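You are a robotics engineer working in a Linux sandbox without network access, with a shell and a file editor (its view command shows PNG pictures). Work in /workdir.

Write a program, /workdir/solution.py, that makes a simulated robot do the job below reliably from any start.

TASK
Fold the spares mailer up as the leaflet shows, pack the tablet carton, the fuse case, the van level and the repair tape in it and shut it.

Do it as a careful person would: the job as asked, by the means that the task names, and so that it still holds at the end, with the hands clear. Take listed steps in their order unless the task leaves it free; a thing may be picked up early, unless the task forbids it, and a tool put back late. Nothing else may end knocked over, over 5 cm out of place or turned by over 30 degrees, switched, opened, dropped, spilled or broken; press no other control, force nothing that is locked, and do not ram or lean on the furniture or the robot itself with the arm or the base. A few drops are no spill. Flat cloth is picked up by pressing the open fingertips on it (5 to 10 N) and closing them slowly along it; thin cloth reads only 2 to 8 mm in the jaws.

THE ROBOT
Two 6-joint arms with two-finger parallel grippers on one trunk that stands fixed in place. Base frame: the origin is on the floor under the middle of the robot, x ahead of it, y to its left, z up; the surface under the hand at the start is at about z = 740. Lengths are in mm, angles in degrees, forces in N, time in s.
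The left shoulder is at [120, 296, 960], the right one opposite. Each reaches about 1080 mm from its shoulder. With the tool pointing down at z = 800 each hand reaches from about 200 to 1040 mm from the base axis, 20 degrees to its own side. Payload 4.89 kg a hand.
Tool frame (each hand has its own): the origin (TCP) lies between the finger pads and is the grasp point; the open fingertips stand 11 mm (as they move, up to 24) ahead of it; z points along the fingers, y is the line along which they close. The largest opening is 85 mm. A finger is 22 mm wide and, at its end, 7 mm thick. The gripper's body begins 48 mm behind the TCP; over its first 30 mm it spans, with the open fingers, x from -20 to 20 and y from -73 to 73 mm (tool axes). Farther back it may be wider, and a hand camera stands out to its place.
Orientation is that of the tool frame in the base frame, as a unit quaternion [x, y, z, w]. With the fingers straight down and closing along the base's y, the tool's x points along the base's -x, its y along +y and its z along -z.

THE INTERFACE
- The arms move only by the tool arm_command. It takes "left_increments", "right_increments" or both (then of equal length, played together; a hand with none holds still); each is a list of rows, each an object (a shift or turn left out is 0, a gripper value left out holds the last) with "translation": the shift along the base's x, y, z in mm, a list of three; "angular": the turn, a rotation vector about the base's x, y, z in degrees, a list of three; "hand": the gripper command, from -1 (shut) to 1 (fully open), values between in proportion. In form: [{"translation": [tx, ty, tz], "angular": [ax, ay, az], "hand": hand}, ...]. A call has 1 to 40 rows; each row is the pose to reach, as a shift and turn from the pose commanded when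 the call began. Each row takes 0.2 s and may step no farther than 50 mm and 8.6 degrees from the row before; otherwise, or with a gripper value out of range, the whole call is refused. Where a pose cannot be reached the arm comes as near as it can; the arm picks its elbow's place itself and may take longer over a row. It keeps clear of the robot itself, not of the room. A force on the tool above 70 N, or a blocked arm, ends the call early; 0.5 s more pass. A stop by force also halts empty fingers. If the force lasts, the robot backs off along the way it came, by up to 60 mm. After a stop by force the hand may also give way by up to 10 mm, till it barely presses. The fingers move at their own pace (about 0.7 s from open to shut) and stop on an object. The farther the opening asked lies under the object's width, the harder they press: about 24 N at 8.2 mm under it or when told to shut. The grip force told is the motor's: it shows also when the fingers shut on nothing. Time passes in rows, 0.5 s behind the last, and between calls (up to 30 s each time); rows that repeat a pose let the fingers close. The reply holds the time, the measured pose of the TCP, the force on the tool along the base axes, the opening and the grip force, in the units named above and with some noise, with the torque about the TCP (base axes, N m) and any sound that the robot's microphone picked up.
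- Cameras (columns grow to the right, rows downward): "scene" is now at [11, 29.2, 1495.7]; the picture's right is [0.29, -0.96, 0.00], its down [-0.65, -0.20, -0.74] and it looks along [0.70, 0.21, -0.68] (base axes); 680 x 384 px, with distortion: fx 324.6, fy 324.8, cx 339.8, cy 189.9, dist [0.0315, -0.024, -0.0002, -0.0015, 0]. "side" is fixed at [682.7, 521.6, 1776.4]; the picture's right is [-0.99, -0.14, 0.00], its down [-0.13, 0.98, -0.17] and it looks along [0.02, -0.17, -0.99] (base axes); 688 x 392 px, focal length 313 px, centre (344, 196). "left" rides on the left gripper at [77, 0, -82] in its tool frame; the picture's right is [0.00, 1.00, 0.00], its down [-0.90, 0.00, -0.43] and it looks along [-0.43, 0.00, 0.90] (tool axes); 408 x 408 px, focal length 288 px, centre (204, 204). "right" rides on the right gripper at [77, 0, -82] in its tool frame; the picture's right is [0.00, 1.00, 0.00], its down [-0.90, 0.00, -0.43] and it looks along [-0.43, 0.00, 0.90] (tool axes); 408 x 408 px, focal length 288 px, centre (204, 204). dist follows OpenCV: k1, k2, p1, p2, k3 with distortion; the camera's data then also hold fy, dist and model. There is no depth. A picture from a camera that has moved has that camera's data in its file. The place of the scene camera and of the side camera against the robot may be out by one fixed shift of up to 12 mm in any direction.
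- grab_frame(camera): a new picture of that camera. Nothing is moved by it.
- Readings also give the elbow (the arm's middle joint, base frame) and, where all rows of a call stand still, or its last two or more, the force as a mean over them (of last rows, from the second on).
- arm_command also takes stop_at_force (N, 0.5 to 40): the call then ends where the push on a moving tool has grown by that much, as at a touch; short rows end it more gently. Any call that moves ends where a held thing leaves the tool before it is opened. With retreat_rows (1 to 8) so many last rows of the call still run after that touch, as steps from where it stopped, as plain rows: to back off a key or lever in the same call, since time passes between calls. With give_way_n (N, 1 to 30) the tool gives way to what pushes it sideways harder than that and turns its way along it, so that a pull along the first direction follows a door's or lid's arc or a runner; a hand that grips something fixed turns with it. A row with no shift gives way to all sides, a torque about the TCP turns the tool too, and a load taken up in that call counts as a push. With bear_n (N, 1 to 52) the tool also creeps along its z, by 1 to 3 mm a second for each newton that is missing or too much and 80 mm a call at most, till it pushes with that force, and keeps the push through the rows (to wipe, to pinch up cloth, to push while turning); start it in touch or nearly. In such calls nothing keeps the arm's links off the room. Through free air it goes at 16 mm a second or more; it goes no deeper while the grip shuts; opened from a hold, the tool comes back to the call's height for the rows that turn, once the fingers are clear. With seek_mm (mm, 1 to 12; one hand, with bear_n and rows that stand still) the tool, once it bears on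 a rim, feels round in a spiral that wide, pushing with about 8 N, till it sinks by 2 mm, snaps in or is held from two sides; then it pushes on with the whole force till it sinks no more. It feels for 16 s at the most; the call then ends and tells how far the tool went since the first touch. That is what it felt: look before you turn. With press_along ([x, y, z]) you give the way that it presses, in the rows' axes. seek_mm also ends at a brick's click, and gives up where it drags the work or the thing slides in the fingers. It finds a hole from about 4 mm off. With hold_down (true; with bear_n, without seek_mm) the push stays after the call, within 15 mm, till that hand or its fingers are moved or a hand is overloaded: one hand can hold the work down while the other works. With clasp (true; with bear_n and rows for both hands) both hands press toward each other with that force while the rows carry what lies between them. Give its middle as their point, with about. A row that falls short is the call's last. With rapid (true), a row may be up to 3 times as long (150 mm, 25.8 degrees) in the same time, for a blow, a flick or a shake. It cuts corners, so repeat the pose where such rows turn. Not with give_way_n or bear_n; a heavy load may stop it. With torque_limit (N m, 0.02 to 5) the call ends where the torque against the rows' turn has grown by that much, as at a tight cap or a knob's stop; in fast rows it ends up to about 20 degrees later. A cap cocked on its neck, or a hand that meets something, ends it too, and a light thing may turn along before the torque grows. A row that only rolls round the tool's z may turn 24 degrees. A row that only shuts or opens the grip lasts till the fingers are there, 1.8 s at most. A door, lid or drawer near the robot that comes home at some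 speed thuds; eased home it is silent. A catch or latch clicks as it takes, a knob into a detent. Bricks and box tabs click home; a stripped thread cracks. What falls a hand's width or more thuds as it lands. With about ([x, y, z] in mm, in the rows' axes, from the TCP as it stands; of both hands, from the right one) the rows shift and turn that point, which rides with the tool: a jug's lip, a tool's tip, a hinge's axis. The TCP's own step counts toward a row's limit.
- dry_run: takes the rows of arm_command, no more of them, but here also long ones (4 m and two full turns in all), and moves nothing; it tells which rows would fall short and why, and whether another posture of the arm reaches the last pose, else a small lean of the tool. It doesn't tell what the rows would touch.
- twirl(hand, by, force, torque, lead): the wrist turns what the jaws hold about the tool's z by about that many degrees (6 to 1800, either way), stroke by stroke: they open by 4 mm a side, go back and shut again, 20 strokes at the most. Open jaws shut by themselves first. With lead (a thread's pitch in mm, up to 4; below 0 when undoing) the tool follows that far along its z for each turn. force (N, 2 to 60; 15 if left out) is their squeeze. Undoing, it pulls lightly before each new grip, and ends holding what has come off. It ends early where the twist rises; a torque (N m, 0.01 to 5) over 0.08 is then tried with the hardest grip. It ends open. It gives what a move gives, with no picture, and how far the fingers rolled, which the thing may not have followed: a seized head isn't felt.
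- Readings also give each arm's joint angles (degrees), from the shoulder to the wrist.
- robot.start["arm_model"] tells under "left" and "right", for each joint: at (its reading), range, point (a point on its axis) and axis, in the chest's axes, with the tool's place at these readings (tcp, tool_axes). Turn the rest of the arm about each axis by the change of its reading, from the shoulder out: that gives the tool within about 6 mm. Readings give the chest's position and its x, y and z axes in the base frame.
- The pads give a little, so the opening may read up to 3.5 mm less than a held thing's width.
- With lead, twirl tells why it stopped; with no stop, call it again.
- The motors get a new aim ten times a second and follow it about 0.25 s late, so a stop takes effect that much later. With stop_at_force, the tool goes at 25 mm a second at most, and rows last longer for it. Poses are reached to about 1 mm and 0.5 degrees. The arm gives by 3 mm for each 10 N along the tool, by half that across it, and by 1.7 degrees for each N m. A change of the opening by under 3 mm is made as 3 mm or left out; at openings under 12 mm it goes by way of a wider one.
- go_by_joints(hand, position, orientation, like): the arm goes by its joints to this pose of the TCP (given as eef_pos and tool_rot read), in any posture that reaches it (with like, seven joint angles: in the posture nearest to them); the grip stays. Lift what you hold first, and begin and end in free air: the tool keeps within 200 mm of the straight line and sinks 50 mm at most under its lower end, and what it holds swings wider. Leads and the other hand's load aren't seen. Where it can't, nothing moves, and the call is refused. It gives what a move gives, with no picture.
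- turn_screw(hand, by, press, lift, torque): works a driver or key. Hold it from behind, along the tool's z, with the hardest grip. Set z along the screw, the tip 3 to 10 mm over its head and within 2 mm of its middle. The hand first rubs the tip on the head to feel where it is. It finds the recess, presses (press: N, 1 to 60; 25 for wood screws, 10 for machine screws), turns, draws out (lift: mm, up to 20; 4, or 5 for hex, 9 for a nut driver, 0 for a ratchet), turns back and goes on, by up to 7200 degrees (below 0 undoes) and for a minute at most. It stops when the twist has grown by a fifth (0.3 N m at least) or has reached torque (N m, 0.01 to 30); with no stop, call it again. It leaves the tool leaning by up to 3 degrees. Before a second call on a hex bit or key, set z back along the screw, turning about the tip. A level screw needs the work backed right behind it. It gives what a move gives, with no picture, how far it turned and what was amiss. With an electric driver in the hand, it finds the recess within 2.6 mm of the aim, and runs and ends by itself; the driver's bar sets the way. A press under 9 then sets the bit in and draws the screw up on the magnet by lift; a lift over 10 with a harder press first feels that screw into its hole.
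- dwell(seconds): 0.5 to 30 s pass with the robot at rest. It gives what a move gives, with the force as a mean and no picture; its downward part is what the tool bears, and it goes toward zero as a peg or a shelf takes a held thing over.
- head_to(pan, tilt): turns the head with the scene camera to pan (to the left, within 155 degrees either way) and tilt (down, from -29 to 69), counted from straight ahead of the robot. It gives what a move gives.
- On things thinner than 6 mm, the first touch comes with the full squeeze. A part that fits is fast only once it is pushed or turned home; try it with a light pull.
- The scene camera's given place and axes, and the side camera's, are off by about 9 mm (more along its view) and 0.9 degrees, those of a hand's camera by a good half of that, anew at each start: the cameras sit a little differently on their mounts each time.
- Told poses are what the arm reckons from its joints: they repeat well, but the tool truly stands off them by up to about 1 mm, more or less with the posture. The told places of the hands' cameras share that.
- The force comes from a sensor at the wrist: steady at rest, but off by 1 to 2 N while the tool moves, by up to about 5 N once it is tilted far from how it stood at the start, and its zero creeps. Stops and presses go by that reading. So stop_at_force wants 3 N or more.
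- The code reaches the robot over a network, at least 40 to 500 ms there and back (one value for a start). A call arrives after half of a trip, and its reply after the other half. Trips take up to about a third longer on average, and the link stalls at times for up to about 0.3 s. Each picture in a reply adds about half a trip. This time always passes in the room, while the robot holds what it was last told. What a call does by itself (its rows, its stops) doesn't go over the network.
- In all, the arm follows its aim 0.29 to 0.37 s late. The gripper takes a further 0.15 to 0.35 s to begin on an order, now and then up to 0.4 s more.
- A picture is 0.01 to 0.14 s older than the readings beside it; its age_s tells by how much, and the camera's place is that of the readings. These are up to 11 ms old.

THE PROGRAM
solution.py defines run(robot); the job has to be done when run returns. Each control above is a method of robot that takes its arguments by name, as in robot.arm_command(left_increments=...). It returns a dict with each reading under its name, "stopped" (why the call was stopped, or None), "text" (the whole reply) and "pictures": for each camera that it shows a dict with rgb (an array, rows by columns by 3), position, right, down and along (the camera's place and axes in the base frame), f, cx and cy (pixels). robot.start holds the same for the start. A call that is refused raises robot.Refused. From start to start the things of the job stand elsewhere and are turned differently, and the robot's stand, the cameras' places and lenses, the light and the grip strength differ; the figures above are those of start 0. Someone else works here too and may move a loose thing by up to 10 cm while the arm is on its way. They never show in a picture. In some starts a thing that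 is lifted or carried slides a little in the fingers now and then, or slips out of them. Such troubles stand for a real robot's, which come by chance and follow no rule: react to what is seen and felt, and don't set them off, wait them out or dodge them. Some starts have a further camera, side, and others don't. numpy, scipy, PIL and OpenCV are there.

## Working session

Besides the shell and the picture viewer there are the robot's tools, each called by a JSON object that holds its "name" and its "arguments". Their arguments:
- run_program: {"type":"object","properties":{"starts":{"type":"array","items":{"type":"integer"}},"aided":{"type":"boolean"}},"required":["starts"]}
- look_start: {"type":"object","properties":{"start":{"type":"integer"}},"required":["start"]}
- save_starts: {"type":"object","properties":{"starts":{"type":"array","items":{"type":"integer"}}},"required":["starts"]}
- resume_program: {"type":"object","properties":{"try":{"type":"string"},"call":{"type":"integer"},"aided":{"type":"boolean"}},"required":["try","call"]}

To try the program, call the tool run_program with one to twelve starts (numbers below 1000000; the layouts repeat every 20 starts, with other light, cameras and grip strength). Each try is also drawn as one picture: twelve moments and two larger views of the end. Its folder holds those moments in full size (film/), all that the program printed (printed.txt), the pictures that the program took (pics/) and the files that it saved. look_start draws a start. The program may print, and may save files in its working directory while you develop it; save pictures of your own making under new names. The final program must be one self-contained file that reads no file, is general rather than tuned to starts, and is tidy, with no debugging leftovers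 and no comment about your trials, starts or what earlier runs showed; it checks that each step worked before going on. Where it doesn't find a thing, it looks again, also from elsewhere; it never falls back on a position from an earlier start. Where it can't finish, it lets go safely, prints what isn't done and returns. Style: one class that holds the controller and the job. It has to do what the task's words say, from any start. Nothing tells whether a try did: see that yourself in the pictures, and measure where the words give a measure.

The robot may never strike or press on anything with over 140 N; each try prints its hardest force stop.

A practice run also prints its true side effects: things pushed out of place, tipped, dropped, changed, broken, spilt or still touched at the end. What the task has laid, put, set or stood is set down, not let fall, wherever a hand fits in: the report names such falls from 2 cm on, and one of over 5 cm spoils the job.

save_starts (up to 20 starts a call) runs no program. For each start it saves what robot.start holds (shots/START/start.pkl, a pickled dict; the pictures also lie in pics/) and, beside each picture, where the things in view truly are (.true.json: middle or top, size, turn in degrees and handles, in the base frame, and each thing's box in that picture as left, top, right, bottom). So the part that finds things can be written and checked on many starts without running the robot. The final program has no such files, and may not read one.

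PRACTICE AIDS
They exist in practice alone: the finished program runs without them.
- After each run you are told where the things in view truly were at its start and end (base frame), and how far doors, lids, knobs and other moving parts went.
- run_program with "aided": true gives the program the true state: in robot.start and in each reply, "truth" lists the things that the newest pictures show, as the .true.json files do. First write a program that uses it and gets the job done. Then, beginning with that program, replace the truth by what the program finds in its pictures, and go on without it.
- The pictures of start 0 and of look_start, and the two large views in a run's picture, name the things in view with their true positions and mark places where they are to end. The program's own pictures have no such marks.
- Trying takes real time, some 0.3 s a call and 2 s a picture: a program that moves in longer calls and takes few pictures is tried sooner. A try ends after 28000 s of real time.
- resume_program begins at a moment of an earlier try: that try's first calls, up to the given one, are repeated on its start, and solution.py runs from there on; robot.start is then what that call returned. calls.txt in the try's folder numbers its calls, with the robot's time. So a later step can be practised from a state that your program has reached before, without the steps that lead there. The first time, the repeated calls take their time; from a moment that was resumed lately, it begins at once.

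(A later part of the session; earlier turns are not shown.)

{"name": "run_program", "arguments": {"starts": [224,225,226,227,228,229,230,231,232,233,234,235], "aided": true}}

```text
start 224: the program ran to its end; ended at 812 s after 400 calls; force stops 0; side effects: none; picture: runs/060_start224/film.png
truly, at the start (base frame, mm): spares mailer middle [779.0, 151.0, 741.0], turned -173.0 degrees; tablet carton middle [1025.0, -16.0, 749.0], turned 1.0 degrees; spares mailer inside top [779.0, 147.0, 743.0], turned -173.0 degrees; fuse case middle [1059.0, 198.0, 749.0], turned 129.0 degrees; van level middle [467.0, 126.0, 748.0], turned -37.0 degrees; repair tape middle [583.0, -121.0, 749.0], turned -21.0 degrees; leaflet middle [740.0, -310.0, 873.0], turned -178.0 degrees; spares mailer right lid wing middle [692.0, -31.0, 741.0], turned to 0.0 degrees (shut 90.0, open 0.0); spares mailer tuck flap middle [810.0, -96.0, 741.0], turned to -0.0 degrees (shut 90.0, open 0.0); spares mailer lid middle [800.0, -17.0, 741.0], turned to -0.0 degrees (shut 90.0, open 0.0); spares mailer right back ear middle [670.0, 53.0, 741.0], turned to 0.0 degrees (shut 90.0, open 0.0); spares mailer right front ear middle [649.0, 220.0, 741.0], turned to -0.0 degrees (shut 90.0, open 0.0); spares mailer back wall middle [789.0, 66.0, 741.0], turned to -0.0 degrees (shut 90.0, open 0.0); spares mailer right inner wall middle [588.0, 128.0, 741.0], turned to 0.0 degrees (shut 90.0, open 0.0); spares mailer right wall top middle [620.0, 132.0, 741.0], turned to 0.0 degrees (shut 90.0, open 0.0); spares mailer right outer wall middle [652.0, 136.0, 741.0], turned to -0.0 degrees (shut 90.0, open 0.0)
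truly, at the end (base frame, mm): spares mailer middle [420.0, 106.0, 741.0], turned -92.0 degrees; tablet carton middle [427.0, 139.0, 752.0], turned -2.0 degrees; spares mailer inside top [424.0, 106.0, 743.0], turned -92.0 degrees; fuse case middle [427.0, 75.0, 752.0], turned 178.0 degrees; van level middle [428.0, 140.0, 770.0], turned 178.0 degrees; repair tape middle [427.0, 75.0, 770.0], turned -33.0 degrees; leaflet middle [740.0, -310.0, 873.0], turned -178.0 degrees; spares mailer right wall top middle [416.0, 11.0, 800.0], turned to 82.3 degrees (shut 90.0, open 0.0); spares mailer right outer wall middle [416.0, 8.0, 771.0], turned to 89.6 degrees (shut 90.0, open 0.0); spares mailer right back ear middle [447.0, 10.0, 769.0], turned to 89.5 degrees (shut 90.0, open 0.0); spares mailer right inner wall middle [416.0, 15.0, 772.0], turned to 96.9 degrees (shut 90.0, open 0.0); spares mailer right lid wing middle [417.0, 19.0, 776.0], turned to 90.1 degrees (shut 90.0, open 0.0); spares mailer right front ear middle [384.0, 12.0, 770.0], turned to 89.5 degrees (shut 90.0, open 0.0)
truly, parts that move: spares mailer right lid wing turns from 90 (shut) to 0 (open) degrees: 0 at the start, -0.5 to 157.6 on the way, 90.1 at the end; spares mailer tuck flap turns from 90 (shut) to 0 (open) degrees: -0 at the start, -0 to 134.2 on the way, 88.3 at the end; spares mailer lid turns from 90 (shut) to 0 (open) degrees: -0 at the start, -1.1 to 91.3 on the way, 91.2 at the end; spares mailer right back ear turns from 90 (shut) to 0 (open) degrees: 0 at the start, 0 to 161.1 on the way, 89.5 at the end; spares mailer right front ear turns from 90 (shut) to 0 (open) degrees: -0 at the start, -7.4 to 164.3 on the way, 89.5 at the end; spares mailer back wall turns from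 90 (shut) to 0 (open) degrees: -0 at the start, -0 to 91.3 on the way, 91.2 at the end; spares mailer right inner wall turns from 90 (shut) to 0 (open) degrees: 0 at the start, 0 to 109.5 on the way, 96.9 at the end; spares mailer right wall top turns from 90 (shut) to 0 (open) degrees: 0 at the start, 0 to 93.9 on the way, 82.3 at the end

start 225: the program ran to its end; ended at 939 s after 402 calls; force stops 0; side effects: none; picture: runs/060_start225/film.png
truly, at the start (base frame, mm): spares mailer middle [722.0, 352.0, 741.0], turned -156.0 degrees; tablet carton middle [1018.0, 422.0, 749.0], turned 132.0 degrees; spares mailer inside top [724.0, 349.0, 743.0], turned -156.0 degrees; fuse case middle [1097.0, 458.0, 749.0], turned 133.0 degrees; van level middle [542.0, 132.0, 748.0], turned -18.0 degrees; repair tape middle [844.0, -36.0, 749.0], turned 134.0 degrees; spares mailer right lid wing middle [693.0, 153.0, 741.0], turned to 0.0 degrees (shut 90.0, open 0.0); spares mailer right front ear middle [579.0, 380.0, 741.0], turned to -0.0 degrees (shut 90.0, open 0.0); spares mailer tuck flap middle [824.0, 125.0, 741.0], turned to -0.0 degrees (shut 90.0, open 0.0); spares mailer right inner wall middle [547.0, 274.0, 741.0], turned to 0.0 degrees (shut 90.0, open 0.0); spares mailer right back ear middle [647.0, 227.0, 741.0], turned to 0.0 degrees (shut 90.0, open 0.0); spares mailer right wall top middle [576.0, 287.0, 741.0], turned to 0.0 degrees (shut 90.0, open 0.0); spares mailer right outer wall middle [606.0, 300.0, 741.0], turned to -0.0 degrees (shut 90.0, open 0.0); spares mailer front wall middle [688.0, 430.0, 741.0], turned to 0.0 degrees (shut 90.0, open 0.0); spares mailer lid middle [792.0, 198.0, 741.0], turned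 to -0.0 degrees (shut 90.0, open 0.0); spares mailer back wall middle [757.0, 274.0, 741.0], turned to -0.0 degrees (shut 90.0, open 0.0)
truly, at the end (base frame, mm): spares mailer middle [491.0, 58.0, 741.0], turned -92.0 degrees; tablet carton middle [497.0, 90.0, 752.0], turned 178.0 degrees; spares mailer inside top [495.0, 58.0, 743.0], turned -92.0 degrees; fuse case middle [498.0, 26.0, 752.0], turned 178.0 degrees; van level middle [502.0, 89.0, 770.0], turned -3.0 degrees; repair tape middle [498.0, 25.0, 770.0], turned 105.0 degrees; spares mailer right wall top middle [487.0, -37.0, 800.0], turned to 81.1 degrees (shut 90.0, open 0.0); spares mailer right outer wall middle [487.0, -40.0, 771.0], turned to 89.6 degrees (shut 90.0, open 0.0); spares mailer right front ear middle [455.0, -36.0, 769.0], turned to 89.5 degrees (shut 90.0, open 0.0); spares mailer right inner wall middle [487.0, -33.0, 772.0], turned to 98.1 degrees (shut 90.0, open 0.0); spares mailer right lid wing middle [488.0, -28.0, 776.0], turned to 93.4 degrees (shut 90.0, open 0.0); spares mailer right back ear middle [518.0, -38.0, 769.0], turned to 89.5 degrees (shut 90.0, open 0.0)
truly, parts that move: spares mailer right lid wing turns from 90 (shut) to 0 (open) degrees: 0 at the start, 0 to 159 on the way, 93.4 at the end; spares mailer right front ear turns from 90 (shut) to 0 (open) degrees: -0 at the start, -6.7 to 163.1 on the way, 89.5 at the end; spares mailer tuck flap turns from 90 (shut) to 0 (open) degrees: -0 at the start, -0 to 127.2 on the way, 88.3 at the end; spares mailer right inner wall turns from 90 (shut) to 0 (open) degrees: 0 at the start, 0 to 110 on the way, 98.1 at the end; spares mailer right back ear turns from 90 (shut) to 0 (open) degrees: 0 at the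 start, 0 to 155.9 on the way, 89.5 at the end; spares mailer right wall top turns from 90 (shut) to 0 (open) degrees: 0 at the start, 0 to 90.4 on the way, 81.1 at the end; spares mailer right outer wall turns from 90 (shut) to 0 (open) degrees: -0 at the start, -0 to 90.3 on the way, 89.6 at the end; spares mailer front wall turns from 90 (shut) to 0 (open) degrees: 0 at the start, 0 to 139.3 on the way, 89.3 at the end

start 226: the program ran to its end; ended at 891 s after 419 calls; force stops 0; side effects: none; picture: runs/060_start226/film.png
truly, at the start (base frame, mm): spares mailer middle [793.0, 153.0, 741.0], turned -172.0 degrees; tablet carton middle [1019.0, -23.0, 749.0], turned -120.0 degrees; spares mailer inside top [794.0, 149.0, 743.0], turned -172.0 degrees; fuse case middle [1080.0, 147.0, 749.0], turned -123.0 degrees; van level middle [421.0, -6.0, 748.0], turned -75.0 degrees; repair tape middle [610.0, -25.0, 749.0], turned 78.0 degrees; spares mailer right front ear middle [663.0, 220.0, 741.0], turned to -0.0 degrees (shut 90.0, open 0.0); spares mailer front wall middle [782.0, 238.0, 741.0], turned to 0.0 degrees (shut 90.0, open 0.0); spares mailer right lid wing middle [709.0, -30.0, 741.0], turned to 0.0 degrees (shut 90.0, open 0.0); spares mailer tuck flap middle [827.0, -94.0, 741.0], turned to -0.0 degrees (shut 90.0, open 0.0); spares mailer right back ear middle [686.0, 54.0, 741.0], turned to 0.0 degrees (shut 90.0, open 0.0); spares mailer right outer wall middle [667.0, 136.0, 741.0], turned to -0.0 degrees (shut 90.0, open 0.0); spares mailer right wall top middle [635.0, 132.0, 741.0], turned to 0.0 degrees (shut 90.0, open 0.0); spares mailer lid middle [816.0, -15.0, 741.0], turned to -0.0 degrees (shut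 90.0, open 0.0); spares mailer right inner wall middle [603.0, 127.0, 741.0], turned to 0.0 degrees (shut 90.0, open 0.0); spares mailer left front ear middle [900.0, 253.0, 741.0], turned to -0.0 degrees (shut 90.0, open 0.0)
truly, at the end (base frame, mm): spares mailer middle [513.0, 70.0, 741.0], turned -91.0 degrees; tablet carton middle [521.0, 103.0, 752.0], turned 179.0 degrees; spares mailer inside top [517.0, 70.0, 743.0], turned -91.0 degrees; fuse case middle [522.0, 39.0, 752.0], turned -2.0 degrees; van level middle [524.0, 105.0, 770.0], turned 179.0 degrees; repair tape middle [529.0, 40.0, 770.0], turned 3.0 degrees; spares mailer right wall top middle [511.0, -25.0, 800.0], turned to 81.8 degrees (shut 90.0, open 0.0); spares mailer right front ear middle [479.0, -24.0, 770.0], turned to 89.5 degrees (shut 90.0, open 0.0); spares mailer right outer wall middle [511.0, -28.0, 771.0], turned to 89.6 degrees (shut 90.0, open 0.0); spares mailer right inner wall middle [511.0, -21.0, 772.0], turned to 97.4 degrees (shut 90.0, open 0.0); spares mailer right lid wing middle [511.0, -16.0, 776.0], turned to 91.2 degrees (shut 90.0, open 0.0); spares mailer right back ear middle [542.0, -25.0, 769.0], turned to 89.5 degrees (shut 90.0, open 0.0)
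truly, parts that move: spares mailer right front ear turns from 90 (shut) to 0 (open) degrees: -0 at the start, -6.7 to 163.9 on the way, 89.5 at the end; spares mailer front wall turns from 90 (shut) to 0 (open) degrees: 0 at the start, 0 to 139.5 on the way, 89.2 at the end; spares mailer right lid wing turns from 90 (shut) to 0 (open) degrees: 0 at the start, 0 to 156.5 on the way, 91.2 at the end; spares mailer tuck flap turns from 90 (shut) to 0 (open) degrees: -0 at the start, -0 to 127.9 on the way, 88.3 at the end; spares mailer right back ear turns from 90 (shut) to 0 (open) degrees: 0 at the start, 0 to 155.1 on the way, 89.5 at the end; spares mailer right outer wall turns from 90 (shut) to 0 (open) degrees: -0 at the start, -0 to 90.3 on the way, 89.6 at the end; spares mailer right wall top turns from 90 (shut) to 0 (open) degrees: 0 at the start, 0 to 90 on the way, 81.8 at the end; spares mailer lid turns from 90 (shut) to 0 (open) degrees: -0 at the start, -0.5 to 91.2 on the way, 91.2 at the end

start 227: the program ran to its end; ended at 843 s after 426 calls; force stops 0; side effects: none; picture: runs/060_start227/film.png
truly, at the start (base frame, mm): spares mailer middle [748.0, 360.0, 741.0], turned -116.0 degrees; tablet carton middle [1058.0, 505.0, 749.0], turned 104.0 degrees; spares mailer inside top [751.0, 358.0, 743.0], turned -116.0 degrees; fuse case middle [946.0, 470.0, 749.0], turned 47.0 degrees; van level middle [572.0, 169.0, 748.0], turned 68.0 degrees; repair tape middle [718.0, 73.0, 749.0], turned 24.0 degrees; spares mailer right inner wall middle [664.0, 187.0, 741.0], turned to 0.0 degrees (shut 90.0, open 0.0); spares mailer right wall top middle [678.0, 216.0, 741.0], turned to 0.0 degrees (shut 90.0, open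 0.0); spares mailer front wall middle [671.0, 397.0, 741.0], turned to 0.0 degrees (shut 90.0, open 0.0); spares mailer right front ear middle [620.0, 289.0, 741.0], turned to -0.0 degrees (shut 90.0, open 0.0); spares mailer right outer wall middle [692.0, 245.0, 741.0], turned to -0.0 degrees (shut 90.0, open 0.0); spares mailer left front ear middle [725.0, 504.0, 741.0], turned to -0.0 degrees (shut 90.0, open 0.0); spares mailer right back ear middle [771.0, 215.0, 741.0], turned to 0.0 degrees (shut 90.0, open 0.0); spares mailer left outer wall middle [804.0, 474.0, 741.0], turned to -0.0 degrees (shut 90.0, open 0.0); spares mailer right lid wing middle [854.0, 188.0, 741.0], turned to 0.0 degrees (shut 90.0, open 0.0); spares mailer left wall top middle [818.0, 503.0, 741.0], turned to 0.0 degrees (shut 90.0, open 0.0)
truly, at the end (base frame, mm): spares mailer middle [527.0, 11.0, 741.0], turned -90.0 degrees; tablet carton middle [531.0, 44.0, 752.0], turned 180.0 degrees; spares mailer inside top [531.0, 11.0, 743.0], turned -90.0 degrees; fuse case middle [534.0, -22.0, 752.0], turned 0.0 degrees; van level middle [534.0, 43.0, 770.0], turned 0.0 degrees; repair tape middle [535.0, -22.0, 770.0], turned -16.0 degrees; spares mailer right wall top middle [527.0, -84.0, 800.0], turned to 81.4 degrees (shut 90.0, open 0.0); spares mailer right front ear middle [495.0, -84.0, 769.0], turned to 89.5 degrees (shut 90.0, open 0.0); spares mailer right outer wall middle [527.0, -88.0, 771.0], turned to 89.6 degrees (shut 90.0, open 0.0); spares mailer right inner wall middle [527.0, -81.0, 772.0], turned to 97.8 degrees (shut 90.0, open 0.0); spares mailer right lid wing middle [527.0, -75.0, 776.0], turned to 92.8 degrees (shut 90.0, open 0.0); spares mailer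 right back ear middle [558.0, -85.0, 769.0], turned to 89.5 degrees (shut 90.0, open 0.0); spares mailer lid middle [528.0, 11.0, 797.0], turned to 91.3 degrees (shut 90.0, open 0.0); spares mailer front wall middle [470.0, 11.0, 770.0], turned to 89.3 degrees (shut 90.0, open 0.0)
truly, parts that move: spares mailer right inner wall turns from 90 (shut) to 0 (open) degrees: 0 at the start, 0 to 108.2 on the way, 97.8 at the end; spares mailer right wall top turns from 90 (shut) to 0 (open) degrees: 0 at the start, 0 to 91.6 on the way, 81.4 at the end; spares mailer front wall turns from 90 (shut) to 0 (open) degrees: 0 at the start, 0 to 139.2 on the way, 89.3 at the end; spares mailer right front ear turns from 90 (shut) to 0 (open) degrees: -0 at the start, -6.6 to 159.6 on the way, 89.5 at the end; spares mailer right outer wall turns from 90 (shut) to 0 (open) degrees: -0 at the start, -0 to 90.3 on the way, 89.6 at the end; spares mailer left front ear turns from 90 (shut) to 0 (open) degrees: -0 at the start, -6.6 to 162 on the way, 89.5 at the end; spares mailer right back ear turns from 90 (shut) to 0 (open) degrees: 0 at the start, 0 to 162.6 on the way, 89.5 at the end; spares mailer left outer wall turns from 90 (shut) to 0 (open) degrees: -0 at the start, -0 to 89.9 on the way, 89.6 at the end

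start 228: the program ran to its end; ended at 865 s after 429 calls; force stops 0; side effects: none; picture: runs/060_start228/film.png
truly, at the start (base frame, mm): spares mailer middle [798.0, 337.0, 741.0], turned -142.0 degrees; tablet carton middle [1061.0, 353.0, 749.0], turned -23.0 degrees; spares mailer inside top [800.0, 333.0, 743.0], turned -142.0 degrees; fuse case middle [1060.0, 580.0, 749.0], turned 15.0 degrees; van level middle [687.0, -17.0, 748.0], turned -139.0 degrees; repair tape middle [698.0, 125.0, 749.0], turned -50.0 degrees; spares mailer right front ear middle [652.0, 328.0, 741.0], turned to -0.0 degrees (shut 90.0, open 0.0); spares mailer front wall middle [745.0, 403.0, 741.0], turned to 0.0 degrees (shut 90.0, open 0.0); spares mailer right outer wall middle [698.0, 257.0, 741.0], turned to -0.0 degrees (shut 90.0, open 0.0); spares mailer right wall top middle [673.0, 237.0, 741.0], turned to 0.0 degrees (shut 90.0, open 0.0); spares mailer right inner wall middle [648.0, 218.0, 741.0], turned to 0.0 degrees (shut 90.0, open 0.0); spares mailer left front ear middle [840.0, 477.0, 741.0], turned to -0.0 degrees (shut 90.0, open 0.0); spares mailer right back ear middle [756.0, 196.0, 741.0], turned to 0.0 degrees (shut 90.0, open 0.0); spares mailer left outer wall middle [898.0, 416.0, 741.0], turned to -0.0 degrees (shut 90.0, open 0.0); spares mailer back wall middle [851.0, 269.0, 741.0], turned to -0.0 degrees (shut 90.0, open 0.0); spares mailer right lid wing middle [819.0, 136.0, 741.0], turned to 0.0 degrees (shut 90.0, open 0.0)
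truly, at the end (base frame, mm): spares mailer middle [492.0, 60.0, 741.0], turned -90.0 degrees; tablet carton middle [496.0, 93.0, 752.0], turned 0.0 degrees; spares mailer inside top [496.0, 60.0, 743.0], turned -90.0 degrees; fuse case middle [501.0, 29.0, 752.0], turned 0.0 degrees; van level middle [501.0, 95.0, 770.0], turned 180.0 degrees; repair tape middle [501.0, 29.0, 770.0], turned -95.0 degrees; spares mailer right wall top middle [493.0, -35.0, 800.0], turned to 80.7 degrees (shut 90.0, open 0.0); spares mailer right front ear middle [461.0, -35.0, 770.0], turned to 89.5 degrees (shut 90.0, open 0.0); spares mailer right outer wall middle [493.0, -38.0, 771.0], turned to 89.6 degrees (shut 90.0, open 0.0); spares mailer right inner wall middle [492.0, -31.0, 772.0], turned to 98.5 degrees (shut 90.0, open 0.0); spares mailer right lid wing middle [493.0, -26.0, 776.0], turned to 91.6 degrees (shut 90.0, open 0.0); spares mailer right back ear middle [524.0, -34.0, 769.0], turned to 89.5 degrees (shut 90.0, open 0.0)
truly, parts that move: spares mailer right front ear turns from 90 (shut) to 0 (open) degrees: -0 at the start, -6.7 to 162.6 on the way, 89.5 at the end; spares mailer front wall turns from 90 (shut) to 0 (open) degrees: 0 at the start, 0 to 139.4 on the way, 89.2 at the end; spares mailer right outer wall turns from 90 (shut) to 0 (open) degrees: -0 at the start, -0 to 90.3 on the way, 89.6 at the end; spares mailer right wall top turns from 90 (shut) to 0 (open) degrees: 0 at the start, 0 to 92 on the way, 80.7 at the end; spares mailer right inner wall turns from 90 (shut) to 0 (open) degrees: 0 at the start, 0 to 109.8 on the way, 98.5 at the end; spares mailer left front ear turns from 90 (shut) to 0 (open) degrees: -0 at the start, -6.7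 to 162.4 on the way, 89.5 at the end; spares mailer right back ear turns from 90 (shut) to 0 (open) degrees: 0 at the start, 0 to 161.4 on the way, 89.5 at the end; spares mailer left outer wall turns from 90 (shut) to 0 (open) degrees: -0 at the start, -0 to 90 on the way, 89.5 at the end

start 229: the program ran to its end; ended at 857 s after 412 calls; force stops 0; side effects: none; picture: runs/060_start229/film.png
truly, at the start (base frame, mm): spares mailer middle [775.0, 133.0, 741.0], turned 156.0 degrees; tablet carton middle [1004.0, 180.0, 749.0], turned -24.0 degrees; spares mailer inside top [773.0, 129.0, 743.0], turned 156.0 degrees; fuse case middle [1061.0, -79.0, 749.0], turned -175.0 degrees; van level middle [503.0, 43.0, 748.0], turned 131.0 degrees; repair tape middle [486.0, -49.0, 749.0], turned 37.0 degrees; leaflet middle [881.0, -301.0, 873.0], turned -178.0 degrees; spares mailer right front ear middle [699.0, 259.0, 741.0], turned to -0.0 degrees (shut 90.0, open 0.0); spares mailer tuck flap middle [673.0, -95.0, 741.0], turned to -0.0 degrees (shut 90.0, open 0.0); spares mailer right inner wall middle [599.0, 211.0, 741.0], turned to 0.0 degrees (shut 90.0, open 0.0); spares mailer right wall top middle [628.0, 198.0, 741.0], turned to 0.0 degrees (shut 90.0, open 0.0); spares mailer right outer wall middle [658.0, 185.0, 741.0], turned to -0.0 degrees (shut 90.0, open 0.0); spares mailer front wall middle [809.0, 211.0, 741.0], turned to 0.0 degrees (shut 90.0, open 0.0); spares mailer left lid wing middle [804.0, -67.0, 741.0], turned to 0.0 degrees (shut 90.0, open 0.0); spares mailer lid middle [706.0, -22.0, 741.0], turned to -0.0 degrees (shut 90.0, open 0.0); spares mailer right lid wing middle [606.0, 21.0, 741.0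], turned to 0.0 degrees (shut 90.0, open 0.0)
truly, at the end (base frame, mm): spares mailer middle [513.0, 72.0, 741.0], turned -90.0 degrees; tablet carton middle [507.0, 105.0, 752.0], turned -179.0 degrees; spares mailer inside top [517.0, 72.0, 743.0], turned -90.0 degrees; fuse case middle [522.0, 42.0, 752.0], turned -180.0 degrees; van level middle [522.0, 106.0, 770.0], turned 0.0 degrees; repair tape middle [522.0, 42.0, 770.0], turned -11.0 degrees; spares mailer right wall top middle [514.0, -23.0, 800.0], turned to 81.5 degrees (shut 90.0, open 0.0); spares mailer right front ear middle [482.0, -23.0, 769.0], turned to 89.5 degrees (shut 90.0, open 0.0); spares mailer right outer wall middle [514.0, -26.0, 771.0], turned to 89.6 degrees (shut 90.0, open 0.0); spares mailer right inner wall middle [514.0, -19.0, 772.0], turned to 97.7 degrees (shut 90.0, open 0.0); spares mailer right lid wing middle [515.0, -15.0, 776.0], turned to 89.4 degrees (shut 90.0, open 0.0); spares mailer right back ear middle [545.0, -23.0, 769.0], turned to 89.5 degrees (shut 90.0, open 0.0)
truly, parts that move: spares mailer right front ear turns from 90 (shut) to 0 (open) degrees: -0 at the start, -7.3 to 163.2 on the way, 89.5 at the end; spares mailer tuck flap turns from 90 (shut) to 0 (open) degrees: -0 at the start, -0 to 128.2 on the way, 88.3 at the end; spares mailer right inner wall turns from 90 (shut) to 0 (open) degrees: 0 at the start, 0 to 110.1 on the way, 97.7 at the end; spares mailer right wall top turns from 90 (shut) to 0 (open) degrees: 0 at the start, 0 to 91.6 on the way, 81.5 at the end; spares mailer right outer wall turns from 90 (shut) to 0 (open) degrees: -0 at the start, -0 to 90.3 on the way, 89.6 at the end; spares mailer front wall turns from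 90 (shut) to 0 (open) degrees: 0 at the start, 0 to 139.9 on the way, 89.3 at the end; spares mailer left lid wing turns from 90 (shut) to 0 (open) degrees: 0 at the start, -0.1 to 157.4 on the way, 91.7 at the end; spares mailer lid turns from 90 (shut) to 0 (open) degrees: -0 at the start, -0.8 to 91.3 on the way, 91.3 at the end

start 230: the program ran to its end; ended at 853 s after 419 calls; force stops 0; side effects: none; picture: runs/060_start230/film.png
truly, at the start (base frame, mm): spares mailer middle [780.0, 334.0, 741.0], turned -106.0 degrees; tablet carton middle [1077.0, 455.0, 749.0], turned 84.0 degrees; spares mailer inside top [784.0, 333.0, 743.0], turned -106.0 degrees; fuse case middle [995.0, 548.0, 749.0], turned 28.0 degrees; van level middle [706.0, 51.0, 748.0], turned -101.0 degrees; repair tape middle [844.0, 97.0, 749.0], turned 54.0 degrees; spares mailer right inner wall middle [727.0, 150.0, 741.0], turned to 0.0 degrees (shut 90.0, open 0.0); spares mailer right wall top middle [736.0, 180.0, 741.0], turned to 0.0 degrees (shut 90.0, open 0.0); spares mailer right front ear middle [666.0, 242.0, 741.0], turned to -0.0 degrees (shut 90.0, open 0.0); spares mailer right outer wall middle [745.0, 211.0, 741.0], turned to -0.0 degrees (shut 90.0, open 0.0); spares mailer front wall middle [698.0, 357.0, 741.0], turned to 0.0 degrees (shut 90.0, open 0.0); spares mailer right back ear middle [828.0, 195.0, 741.0], turned to 0.0 degrees (shut 90.0, open 0.0); spares mailer left front ear middle [732.0, 472.0, 741.0], turned to -0.0 degrees (shut 90.0, open 0.0)
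truly, at the end (base frame, mm): spares mailer middle [490.0, 72.0, 741.0], turned -90.0 degrees; tablet carton middle [495.0, 105.0, 752.0], turned -7.0 degrees; spares mailer inside top [494.0, 72.0, 743.0], turned -90.0 degrees; fuse case middle [498.0, 41.0, 752.0], turned 0.0 degrees; van level middle [498.0, 106.0, 770.0], turned 180.0 degrees; repair tape middle [497.0, 40.0, 770.0], turned 75.0 degrees; spares mailer right wall top middle [489.0, -23.0, 800.0], turned to 82.3 degrees (shut 90.0, open 0.0); spares mailer right front ear middle [457.0, -23.0, 770.0], turned to 89.5 degrees (shut 90.0, open 0.0); spares mailer right outer wall middle [489.0, -26.0, 771.0], turned to 89.6 degrees (shut 90.0, open 0.0); spares mailer right inner wall middle [489.0, -19.0, 772.0], turned to 96.9 degrees (shut 90.0, open 0.0); spares mailer right lid wing middle [489.0, -15.0, 776.0], turned to 89.0 degrees (shut 90.0, open 0.0); spares mailer right back ear middle [520.0, -23.0, 769.0], turned to 89.5 degrees (shut 90.0, open 0.0)
truly, parts that move: spares mailer right inner wall turns from 90 (shut) to 0 (open) degrees: 0 at the start, 0 to 109.1 on the way, 96.9 at the end; spares mailer right wall top turns from 90 (shut) to 0 (open) degrees: 0 at the start, 0 to 91.8 on the way, 82.3 at the end; spares mailer right front ear turns from 90 (shut) to 0 (open) degrees: -0 at the start, -6.7 to 162 on the way, 89.5 at the end; spares mailer right outer wall turns from 90 (shut) to 0 (open) degrees: -0 at the start, -0 to 90.3 on the way, 89.6 at the end; spares mailer front wall turns from 90 (shut) to 0 (open) degrees: 0 at the start, 0 to 139.5 on the way, 89.2 at the end; spares mailer right back ear turns from 90 (shut) to 0 (open) degrees: 0 at the start,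 0 to 160.7 on the way, 89.5 at the end; spares mailer left front ear turns from 90 (shut) to 0 (open) degrees: -0 at the start, -6.7 to 163.1 on the way, 89.5 at the end; spares mailer right lid wing turns from 90 (shut) to 0 (open) degrees: 0 at the start, 0 to 158.1 on the way, 89 at the end

start 231: the program ran to its end; ended at 886 s after 398 calls; force stops 0; side effects: none; picture: runs/060_start231/film.png
truly, at the start (base frame, mm): spares mailer middle [743.0, 390.0, 741.0], turned -107.0 degrees; tablet carton middle [960.0, 551.0, 749.0], turned 117.0 degrees; spares mailer inside top [747.0, 389.0, 743.0], turned -107.0 degrees; fuse case middle [1102.0, 439.0, 749.0], turned -43.0 degrees; van level middle [673.0, 100.0, 748.0], turned -49.0 degrees; repair tape middle [510.0, 144.0, 749.0], turned -160.0 degrees; spares mailer left front ear middle [697.0, 529.0, 741.0], turned to -0.0 degrees (shut 90.0, open 0.0); spares mailer front wall middle [661.0, 415.0, 741.0], turned to 0.0 degrees (shut 90.0, open 0.0); spares mailer left outer wall middle [779.0, 513.0, 741.0], turned to -0.0 degrees (shut 90.0, open 0.0); spares mailer left wall top middle [789.0, 544.0, 741.0], turned to 0.0 degrees (shut 90.0, open 0.0); spares mailer right front ear middle [628.0, 300.0, 741.0], turned to -0.0 degrees (shut 90.0, open 0.0); spares mailer left inner wall middle [798.0, 574.0, 741.0], turned to 0.0 degrees (shut 90.0, open 0.0); spares mailer right inner wall middle [688.0, 207.0, 741.0], turned to 0.0 degrees (shut 90.0, open 0.0); spares mailer right outer wall middle [706.0, 268.0, 741.0], turned to -0.0 degrees (shut 90.0, open 0.0); spares mailer left back ear middle [858.0, 481.0, 741.0], turned to 0.0 degrees (shut 90.0,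 open 0.0); spares mailer back wall middle [825.0, 366.0, 741.0], turned to -0.0 degrees (shut 90.0, open 0.0)
truly, at the end (base frame, mm): spares mailer middle [501.0, 47.0, 741.0], turned -90.0 degrees; tablet carton middle [507.0, 79.0, 752.0], turned -180.0 degrees; spares mailer inside top [505.0, 47.0, 743.0], turned -90.0 degrees; fuse case middle [509.0, 14.0, 752.0], turned 0.0 degrees; van level middle [510.0, 79.0, 770.0], turned 1.0 degrees; repair tape middle [507.0, 14.0, 770.0], turned 147.0 degrees; spares mailer right wall top middle [501.0, -48.0, 800.0], turned to 81.4 degrees (shut 90.0, open 0.0); spares mailer right front ear middle [469.0, -48.0, 770.0], turned to 89.5 degrees (shut 90.0, open 0.0); spares mailer right outer wall middle [501.0, -52.0, 771.0], turned to 89.6 degrees (shut 90.0, open 0.0); spares mailer right inner wall middle [501.0, -45.0, 772.0], turned to 97.8 degrees (shut 90.0, open 0.0); spares mailer right lid wing middle [501.0, -41.0, 776.0], turned to 89.0 degrees (shut 90.0, open 0.0); spares mailer right back ear middle [532.0, -48.0, 769.0], turned to 89.5 degrees (shut 90.0, open 0.0)
truly, parts that move: spares mailer left front ear turns from 90 (shut) to 0 (open) degrees: -0 at the start, -6.7 to 162.6 on the way, 89.5 at the end; spares mailer front wall turns from 90 (shut) to 0 (open) degrees: 0 at the start, 0 to 139.5 on the way, 89.1 at the end; spares mailer left outer wall turns from 90 (shut) to 0 (open) degrees: -0 at the start, -0 to 90.2 on the way, 89.6 at the end; spares mailer left wall top turns from 90 (shut) to 0 (open) degrees: 0 at the start, 0 to 98.7 on the way, 83.6 at the end; spares mailer right front ear turns from 90 (shut) to 0 (open) degrees: -0 at the start, -6.7 to 161.2 on the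 way, 89.5 at the end; spares mailer left inner wall turns from 90 (shut) to 0 (open) degrees: 0 at the start, 0 to 108.5 on the way, 95.7 at the end; spares mailer right inner wall turns from 90 (shut) to 0 (open) degrees: 0 at the start, 0 to 109 on the way, 97.8 at the end; spares mailer right outer wall turns from 90 (shut) to 0 (open) degrees: -0 at the start, -0 to 90.3 on the way, 89.6 at the end

start 232: the program ran to its end; ended at 768 s after 398 calls; force stops 0; side effects: none; picture: runs/060_start232/film.png
truly, at the start (base frame, mm): spares mailer middle [795.0, 247.0, 741.0], turned -140.0 degrees; tablet carton middle [1072.0, 454.0, 749.0], turned 25.0 degrees; spares mailer inside top [797.0, 244.0, 743.0], turned -140.0 degrees; fuse case middle [1083.0, 255.0, 749.0], turned 1.0 degrees; van level middle [727.0, -150.0, 748.0], turned -89.0 degrees; repair tape middle [923.0, -89.0, 749.0], turned 7.0 degrees; spares mailer right front ear middle [649.0, 235.0, 741.0], turned to -0.0 degrees (shut 90.0, open 0.0); spares mailer front wall middle [740.0, 312.0, 741.0], turned to 0.0 degrees (shut 90.0, open 0.0); spares mailer right inner wall middle [648.0, 124.0, 741.0], turned to 0.0 degrees (shut 90.0, open 0.0); spares mailer right outer wall middle [697.0, 165.0, 741.0], turned to -0.0 degrees (shut 90.0, open 0.0); spares mailer left front ear middle [832.0, 388.0, 741.0], turned to -0.0 degrees (shut 90.0, open 0.0); spares mailer right wall top middle [672.0, 144.0, 741.0], turned to 0.0 degrees (shut 90.0, open 0.0); spares mailer right back ear middle [757.0, 105.0, 741.0], turned to 0.0 degrees (shut 90.0, open 0.0); spares mailer left outer wall middle [892.0, 329.0, 741.0], turned to -0.0 degrees (shut 90.0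, open 0.0); spares mailer right lid wing middle [821.0, 47.0, 741.0], turned to 0.0 degrees (shut 90.0, open 0.0); spares mailer back wall middle [850.0, 181.0, 741.0], turned to -0.0 degrees (shut 90.0, open 0.0)
truly, at the end (base frame, mm): spares mailer middle [539.0, -60.0, 741.0], turned -91.0 degrees; tablet carton middle [544.0, -27.0, 752.0], turned 0.0 degrees; spares mailer inside top [543.0, -60.0, 743.0], turned -91.0 degrees; fuse case middle [546.0, -92.0, 752.0], turned -1.0 degrees; van level middle [546.0, -25.0, 770.0], turned 180.0 degrees; repair tape middle [545.0, -91.0, 770.0], turned -16.0 degrees; spares mailer right wall top middle [538.0, -155.0, 800.0], turned to 81.5 degrees (shut 90.0, open 0.0); spares mailer right front ear middle [506.0, -154.0, 770.0], turned to 89.5 degrees (shut 90.0, open 0.0); spares mailer right outer wall middle [538.0, -158.0, 771.0], turned to 89.6 degrees (shut 90.0, open 0.0); spares mailer right lid wing middle [539.0, -146.0, 776.0], turned to 92.3 degrees (shut 90.0, open 0.0); spares mailer right inner wall middle [538.0, -151.0, 772.0], turned to 97.7 degrees (shut 90.0, open 0.0); spares mailer right back ear middle [569.0, -155.0, 769.0], turned to 89.5 degrees (shut 90.0, open 0.0); spares mailer lid middle [540.0, -60.0, 797.0], turned to 91.2 degrees (shut 90.0, open 0.0); spares mailer front wall middle [482.0, -59.0, 770.0], turned to 89.2 degrees (shut 90.0, open 0.0); spares mailer tuck flap middle [485.0, -59.0, 769.0], turned to 88.3 degrees (shut 90.0, open 0.0); spares mailer back wall middle [595.0, -60.0, 771.0], turned to 91.2 degrees (shut 90.0, open 0.0)
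truly, parts that move: spares mailer right front ear turns from 90 (shut) to 0 (open) degrees: -0 at the start, -7.6 to 162.4 on the way, 89.5 at the end; spares mailer front wall turns from 90 (shut) to 0 (open) degrees: 0 at the start, 0 to 140 on the way, 89.2 at the end; spares mailer right inner wall turns from 90 (shut) to 0 (open) degrees: 0 at the start, 0 to 110.4 on the way, 97.7 at the end; spares mailer right outer wall turns from 90 (shut) to 0 (open) degrees: -0 at the start, -0.1 to 90.3 on the way, 89.6 at the end; spares mailer left front ear turns from 90 (shut) to 0 (open) degrees: -0 at the start, -7.6 to 162.9 on the way, 89.5 at the end; spares mailer right wall top turns from 90 (shut) to 0 (open) degrees: 0 at the start, 0 to 97.2 on the way, 81.5 at the end; spares mailer right back ear turns from 90 (shut) to 0 (open) degrees: 0 at the start, 0 to 161.6 on the way, 89.5 at the end; spares mailer left outer wall turns from 90 (shut) to 0 (open) degrees: -0 at the start, -0 to 89.9 on the way, 89.6 at the end

start 233: the program ran to its end; ended at 813 s after 397 calls; force stops 0; side effects: none; picture: runs/060_start233/film.png
truly, at the start (base frame, mm): spares mailer middle [715.0, 395.0, 741.0], turned -129.0 degrees; tablet carton middle [1043.0, 483.0, 749.0], turned 106.0 degrees; spares mailer inside top [718.0, 393.0, 743.0], turned -129.0 degrees; fuse case middle [1078.0, 326.0, 749.0], turned 37.0 degrees; van level middle [488.0, 84.0, 748.0], turned 152.0 degrees; repair tape middle [719.0, 78.0, 749.0], turned 112.0 degrees; spares mailer front wall middle [649.0, 449.0, 741.0], turned to 0.0 degrees (shut 90.0, open 0.0); spares mailer left front ear middle [725.0, 541.0, 741.0], turned to -0.0 degrees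 (shut 90.0, open 0.0); spares mailer right inner wall middle [595.0, 246.0, 741.0], turned to 0.0 degrees (shut 90.0, open 0.0); spares mailer right wall top middle [615.0, 271.0, 741.0], turned to 0.0 degrees (shut 90.0, open 0.0); spares mailer right front ear middle [575.0, 355.0, 741.0], turned to -0.0 degrees (shut 90.0, open 0.0); spares mailer right back ear middle [706.0, 249.0, 741.0], turned to 0.0 degrees (shut 90.0, open 0.0); spares mailer right lid wing middle [780.0, 204.0, 741.0], turned to 0.0 degrees (shut 90.0, open 0.0); spares mailer right outer wall middle [635.0, 296.0, 741.0], turned to -0.0 degrees (shut 90.0, open 0.0); spares mailer left outer wall middle [795.0, 495.0, 741.0], turned to -0.0 degrees (shut 90.0, open 0.0); spares mailer left wall top middle [816.0, 520.0, 741.0], turned to 0.0 degrees (shut 90.0, open 0.0)
truly, at the end (base frame, mm): spares mailer middle [513.0, 19.0, 741.0], turned -90.0 degrees; tablet carton middle [519.0, 52.0, 752.0], turned 180.0 degrees; spares mailer inside top [517.0, 19.0, 743.0], turned -90.0 degrees; fuse case middle [520.0, -13.0, 752.0], turned -1.0 degrees; van level middle [521.0, 52.0, 770.0], turned 179.0 degrees; repair tape middle [521.0, -13.0, 770.0], turned 75.0 degrees; spares mailer right wall top middle [512.0, -76.0, 800.0], turned to 81.4 degrees (shut 90.0, open 0.0); spares mailer right front ear middle [480.0, -75.0, 769.0], turned to 89.5 degrees (shut 90.0, open 0.0); spares mailer right outer wall middle [512.0, -79.0, 771.0], turned to 89.6 degrees (shut 90.0, open 0.0); spares mailer right inner wall middle [512.0, -72.0, 772.0], turned to 97.8 degrees (shut 90.0, open 0.0); spares mailer right lid wing middle [513.0, -67.0, 776.0], turned to 92.1 degrees (shut 90.0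, open 0.0); spares mailer right back ear middle [543.0, -76.0, 769.0], turned to 89.5 degrees (shut 90.0, open 0.0); spares mailer lid middle [513.0, 19.0, 797.0], turned to 91.2 degrees (shut 90.0, open 0.0)
truly, parts that move: spares mailer front wall turns from 90 (shut) to 0 (open) degrees: 0 at the start, 0 to 139.5 on the way, 89.3 at the end; spares mailer left front ear turns from 90 (shut) to 0 (open) degrees: -0 at the start, -6.7 to 160.7 on the way, 89.5 at the end; spares mailer right inner wall turns from 90 (shut) to 0 (open) degrees: 0 at the start, 0 to 109.8 on the way, 97.8 at the end; spares mailer right wall top turns from 90 (shut) to 0 (open) degrees: 0 at the start, 0 to 92.3 on the way, 81.4 at the end; spares mailer right front ear turns from 90 (shut) to 0 (open) degrees: -0 at the start, -6.7 to 160.1 on the way, 89.5 at the end; spares mailer right back ear turns from 90 (shut) to 0 (open) degrees: 0 at the start, 0 to 160 on the way, 89.5 at the end; spares mailer right lid wing turns from 90 (shut) to 0 (open) degrees: 0 at the start, 0 to 157.1 on the way, 92.1 at the end; spares mailer right outer wall turns from 90 (shut) to 0 (open) degrees: -0 at the start, -0 to 90.3 on the way, 89.6 at the end

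start 234: the program ran to its end; ended at 954 s after 464 calls; force stops 0; side effects: none; picture: runs/060_start234/film.png
truly, at the start (base frame, mm): spares mailer middle [834.0, 398.0, 741.0], turned 124.0 degrees; tablet carton middle [951.0, 622.0, 749.0], turned -82.0 degrees; spares mailer inside top [831.0, 396.0, 743.0], turned 124.0 degrees; fuse case middle [1099.0, 469.0, 749.0], turned 57.0 degrees; van level middle [649.0, 77.0, 748.0], turned -46.0 degrees; repair tape middle [755.0, 73.0, 749.0], turned -153.0 degrees; spares mailer right lid wing middle [632.0, 392.0, 741.0], turned to 0.0 degrees (shut 90.0, open 0.0); spares mailer tuck flap middle [628.0, 258.0, 741.0], turned to -0.0 degrees (shut 90.0, open 0.0); spares mailer right back ear middle [697.0, 450.0, 741.0], turned to 0.0 degrees (shut 90.0, open 0.0); spares mailer lid middle [694.0, 303.0, 741.0], turned to -0.0 degrees (shut 90.0, open 0.0); spares mailer left lid wing middle [754.0, 213.0, 741.0], turned to 0.0 degrees (shut 90.0, open 0.0); spares mailer back wall middle [763.0, 350.0, 741.0], turned to -0.0 degrees (shut 90.0, open 0.0); spares mailer right inner wall middle [726.0, 557.0, 741.0], turned to -0.0 degrees (shut 90.0, open 0.0); spares mailer right wall top middle [744.0, 531.0, 741.0], turned to -0.0 degrees (shut 90.0, open 0.0); spares mailer right outer wall middle [763.0, 504.0, 741.0], turned to -0.0 degrees (shut 90.0, open 0.0)
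truly, at the end (base frame, mm): spares mailer middle [479.0, 56.0, 741.0], turned -92.0 degrees; tablet carton middle [485.0, 88.0, 752.0], turned 177.0 degrees; spares mailer inside top [483.0, 56.0, 743.0], turned -92.0 degrees; fuse case middle [486.0, 23.0, 752.0], turned 178.0 degrees; van level middle [490.0, 88.0, 770.0], turned -2.0 degrees; repair tape middle [485.0, 23.0, 770.0], turned 163.0 degrees; spares mailer right wall top middle [475.0, -39.0, 800.0], turned to 82.4 degrees (shut 90.0, open 0.0); spares mailer right outer wall middle [475.0, -42.0, 771.0], turned to 89.6 degrees (shut 90.0, open 0.0); spares mailer right front ear middle [443.0, -38.0, 770.0], turned to 89.5 degrees (shut 90.0, open 0.0); spares mailer right inner wall middle [475.0, -35.0, 772.0], turned to 96.9 degrees (shut 90.0, open 0.0); spares mailer right lid wing middle [476.0, -31.0, 776.0], turned to 90.5 degrees (shut 90.0, open 0.0); spares mailer right back ear middle [506.0, -40.0, 769.0], turned to 89.5 degrees (shut 90.0, open 0.0)
truly, parts that move: spares mailer right lid wing turns from 90 (shut) to 0 (open) degrees: 0 at the start, -0.1 to 156.2 on the way, 90.5 at the end; spares mailer tuck flap turns from 90 (shut) to 0 (open) degrees: -0 at the start, -0 to 133.2 on the way, 88.4 at the end; spares mailer right back ear turns from 90 (shut) to 0 (open) degrees: 0 at the start, 0 to 159.2 on the way, 89.5 at the end; spares mailer lid turns from 90 (shut) to 0 (open) degrees: -0 at the start, -1.4 to 91.2 on the way, 91.1 at the end; spares mailer left lid wing turns from 90 (shut) to 0 (open) degrees: 0 at the start, -0.3 to 157.6 on the way, 91.5 at the end; spares mailer back wall turns from 90 (shut) to 0 (open) degrees: -0 at the start, -0 to 91.3 on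 the way, 91.3 at the end; spares mailer right inner wall turns from 90 (shut) to 0 (open) degrees: -0 at the start, -0 to 109.9 on the way, 96.9 at the end; spares mailer right wall top turns from 90 (shut) to 0 (open) degrees: -0 at the start, -0 to 91.9 on the way, 82.4 at the end

start 235: the program ran to its end; ended at 975 s after 412 calls; force stops 0; side effects: none; picture: runs/060_start235/film.png
truly, at the start (base frame, mm): spares mailer middle [741.0, 383.0, 741.0], turned -131.0 degrees; tablet carton middle [1112.0, 329.0, 749.0], turned -57.0 degrees; spares mailer inside top [744.0, 380.0, 743.0], turned -131.0 degrees; fuse case middle [1079.0, 444.0, 749.0], turned 111.0 degrees; van level middle [540.0, 170.0, 748.0], turned -157.0 degrees; repair tape middle [679.0, 101.0, 749.0], turned 10.0 degrees; spares mailer right front ear middle [598.0, 348.0, 741.0], turned to -0.0 degrees (shut 90.0, open 0.0); spares mailer front wall middle [676.0, 439.0, 741.0], turned to 0.0 degrees (shut 90.0, open 0.0); spares mailer right outer wall middle [657.0, 287.0, 741.0], turned to -0.0 degrees (shut 90.0, open 0.0); spares mailer right wall top middle [635.0, 262.0, 741.0], turned to 0.0 degrees (shut 90.0, open 0.0); spares mailer right inner wall middle [614.0, 239.0, 741.0], turned to 0.0 degrees (shut 90.0, open 0.0); spares mailer left front ear middle [756.0, 528.0, 741.0], turned to -0.0 degrees (shut 90.0, open 0.0); spares mailer right back ear middle [725.0, 237.0, 741.0], turned to 0.0 degrees (shut 90.0, open 0.0); spares mailer right lid wing middle [797.0, 189.0, 741.0], turned to 0.0 degrees (shut 90.0, open 0.0)
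truly, at the end (base frame, mm): spares mailer middle [502.0, 32.0, 741.0], turned -90.0 degrees; tablet carton middle [506.0, 65.0, 752.0], turned 1.0 degrees; spares mailer inside top [506.0, 32.0, 743.0], turned -90.0 degrees; fuse case middle [509.0, 0.0, 752.0], turned 180.0 degrees; van level middle [511.0, 66.0, 770.0], turned -180.0 degrees; repair tape middle [511.0, 0.0, 770.0], turned -30.0 degrees; spares mailer right wall top middle [502.0, -63.0, 800.0], turned to 81.1 degrees (shut 90.0, open 0.0); spares mailer right front ear middle [470.0, -63.0, 769.0], turned to 89.5 degrees (shut 90.0, open 0.0); spares mailer right outer wall middle [502.0, -66.0, 771.0], turned to 89.6 degrees (shut 90.0, open 0.0); spares mailer right inner wall middle [502.0, -59.0, 772.0], turned to 98.1 degrees (shut 90.0, open 0.0); spares mailer right lid wing middle [502.0, -55.0, 776.0], turned to 90.5 degrees (shut 90.0, open 0.0); spares mailer right back ear middle [533.0, -63.0, 769.0], turned to 89.5 degrees (shut 90.0, open 0.0)
truly, parts that move: spares mailer right front ear turns from 90 (shut) to 0 (open) degrees: -0 at the start, -7 to 162.4 on the way, 89.5 at the end; spares mailer front wall turns from 90 (shut) to 0 (open) degrees: 0 at the start, 0 to 139.8 on the way, 89.3 at the end; spares mailer right outer wall turns from 90 (shut) to 0 (open) degrees: -0 at the start, -0 to 90.3 on the way, 89.6 at the end; spares mailer right wall top turns from 90 (shut) to 0 (open) degrees: 0 at the start, 0 to 90.8 on the way, 81.1 at the end; spares mailer right inner wall turns from 90 (shut) to 0 (open) degrees: 0 at the start, 0 to 109.6 on the way, 98.1 at the end; spares mailer left front ear turns from 90 (shut) to 0 (open) degrees: -0 at the start,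 -7 to 163.2 on the way, 89.5 at the end; spares mailer right back ear turns from 90 (shut) to 0 (open) degrees: 0 at the start, 0 to 157.4 on the way, 89.5 at the end; spares mailer right lid wing turns from 90 (shut) to 0 (open) degrees: 0 at the start, 0 to 157.1 on the way, 90.5 at the end
```

```bash
cd /workdir; cp dev/solution_059.py solution.py; for d in runs/060_*; do echo $d $(grep -h "Trying\|Stopped\|folded, packed\|MOVED\|thud" $d/log.txt | cut -c1-120); done
```

```text
runs/060_start224 The mailer is folded, packed and shut.
runs/060_start225 The mailer is folded, packed and shut.
runs/060_start226 The mailer is folded, packed and shut.
runs/060_start227 Trying again: the van level slipped out. The mailer is folded, packed and shut.
runs/060_start228 Trying again: the tablet carton was not gripped. The mailer is folded, packed and shut.
runs/060_start229 MOVED 75 van level [11. 43. 0.] MOVED 76 van level [10. 40. 0.] The mailer is folded, packed and shut.
runs/060_start230 MOVED 148 tablet carton [-49. -2. 0.] MOVED 241 tablet carton [ 28. -20. 0.] MOVED 242 tablet carton [ 34. -24. 0.] The mailer is folded, packed and shut.
runs/060_start231 The mailer is folded, packed and shut.
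runs/060_start232 The mailer is folded, packed and shut.
runs/060_start233 The mailer is folded, packed and shut.
runs/060_start234 Trying again: the tablet carton slipped out. Trying again: the van level slipped out. The mailer is folded, packed and shut.
runs/060_start235 The mailer is folded, packed and shut.
```

```bash
cd /workdir/runs; grep -B4 -A2 "slipped out\|not gripped" 060_start227/log.txt 060_start228/log.txt 060_start234/log.txt -h | cut -c1-170; echo; grep -h "hold tc\|set_down\['tablet\|in tc" 060_start229/log.txt 060_start230/log.txt | cut -c1-170; grep -B3 -A3 "MOVED 241" 060_start230/log.txt | cut -c1-170
```

```text
289 t571 pick['van level', 'right']   | L [ 0.  0. -0.] 85.2 R [-0. -1. -2.] 44.0
   STOP 290 stopped in row 5 (right hand): the held thing left the tool; the commanded pose is now the measured one haul/stow
294 t577 hold vl seen [0. 0.] true [288.5  65.7 -30.5]  | L [ 0. -0. -1.] 85.2 R [ 0. -1. -2.] 34.8 0.0
295 t580 set_down['van level', 'right', 7]   | L [-0. -1. -0.] 85.2 R [-0. -1. -2.] 34.8
Trying again: the van level slipped out.
300 t587 track r True 0.33 moved 0 off [-0.2 -1.5] -0.3 tilt 0 
303 t592 sight vl True [1.6 0.1] 0
--
141 t290 sight tc True [1.5 0.9] 0
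145 t294 sight tc True [1.2 0.3] 0
   STOP 148 stopped in row 3 (left hand): the held thing left the tool; the commanded pose is now the measured one pick/set_aside
150 t303 pick['tablet carton', 'left']   | L [-0. -1.  2.] 37.7 R [ 0.  0. -0.] 85.2
Trying again: the tablet carton was not gripped.
155 t308 sight tc True [1.5 0.3] 0
159 t312 sight tc True [ 1.4 -0.3] -1
--
60 t87 sight tc True [-0.  -1.3] 0
63 t93 pick['tablet carton', 'left']   | L [ 1.  0. -0.] 45.3 R [-0.  0. -0.] 85.2
   STOP 64 stopped in row 20 (left hand): the held thing left the tool; the commanded pose is now the measured one haul/set_aside
65 t100 set_down['tablet carton', 'left', 20]   | L [0. 0. 0.] 37.5 R [-0.  0. -1.] 85.2
Trying again: the tablet carton slipped out.
70 t110 sight tc False [133.  496.7] 84
73 t113 sight tc False [133.  496.7] 84
--
100 t170 sight vl True [-0.6  1.2] -1
103 t176 pick['van level', 'right']   | L [ 0. -0.  0.] 85.2 R [ 0.  0. -1.] 44.1
   STOP 104 stopped in row 8 (right hand): the held thing left the tool; the commanded pose is now the measured one haul/set_aside
105 t181 set_down['van level', 'right', 20]   | L [ 0. -0.  0.] 85.2 R [-0.  1. -0.] 36.0
Trying again: the van level slipped out.
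111 t193 sight vl True [-2.3 -0.1] -1
116 t203 sight vl True [-1.6  0.6] 0

70 t124 set_down['tablet carton', 'left', 20]   | L [ 0. -0. -1.] 65.3 R [ 0. -0. -0.] 85.3
255 t536 hold tc seen [11.2  5.2] true [-0.1 -0.1 -1.1]  | L [-0. -1.  1.] 85.3 R [-0.  0. -1.] 45.2 25.7
259 t547 set_down['tablet carton', 'right', 7]   | L [-1. -0.  1.] 85.3 R [-1. -0. -2.] 52.5
262 t550 in tc True [-27.1  -5.7  12. ]
164 t322 set_down['tablet carton', 'left', 20]   | L [-2. -1.  1.] 67.2 R [-0.  0. -1.] 85.2
255 t521 hold tc seen [0. 0.] true [-0.8 -0.2 -0.4]  | L [-0. -0.  0.] 48.4 R [-0.  0. -0.] 85.2 22.3
259 t531 set_down['tablet carton', 'left', 7]   | L [-1.  0.  1.] 56.0 R [-0. -0. -0.] 85.2
262 t534 in tc True [-31.2   5.2  12. ]
227 t477 latch_side_wall[-1] off [ 0.2 -1.5] 0.4 tilt 0 liw=97 low=90 lwt=84  | L [ 1. -4.  1.] 9.2 R [-2.  3. -0.] 9.2
237 t493 track l True 0.26 moved 3 off [1.9 0.9] 0.5 tilt 0 liw=96
240 t499 sight tc True [-0.   1.4] 0
   MOVED 241 tablet carton [ 28. -20.   0.]
   MOVED 242 tablet carton [ 34. -24.   0.]
244 t503 sight tc True [0.9 0.9] 0
248 t509 sight tc True [0.2 1.2] 0
```

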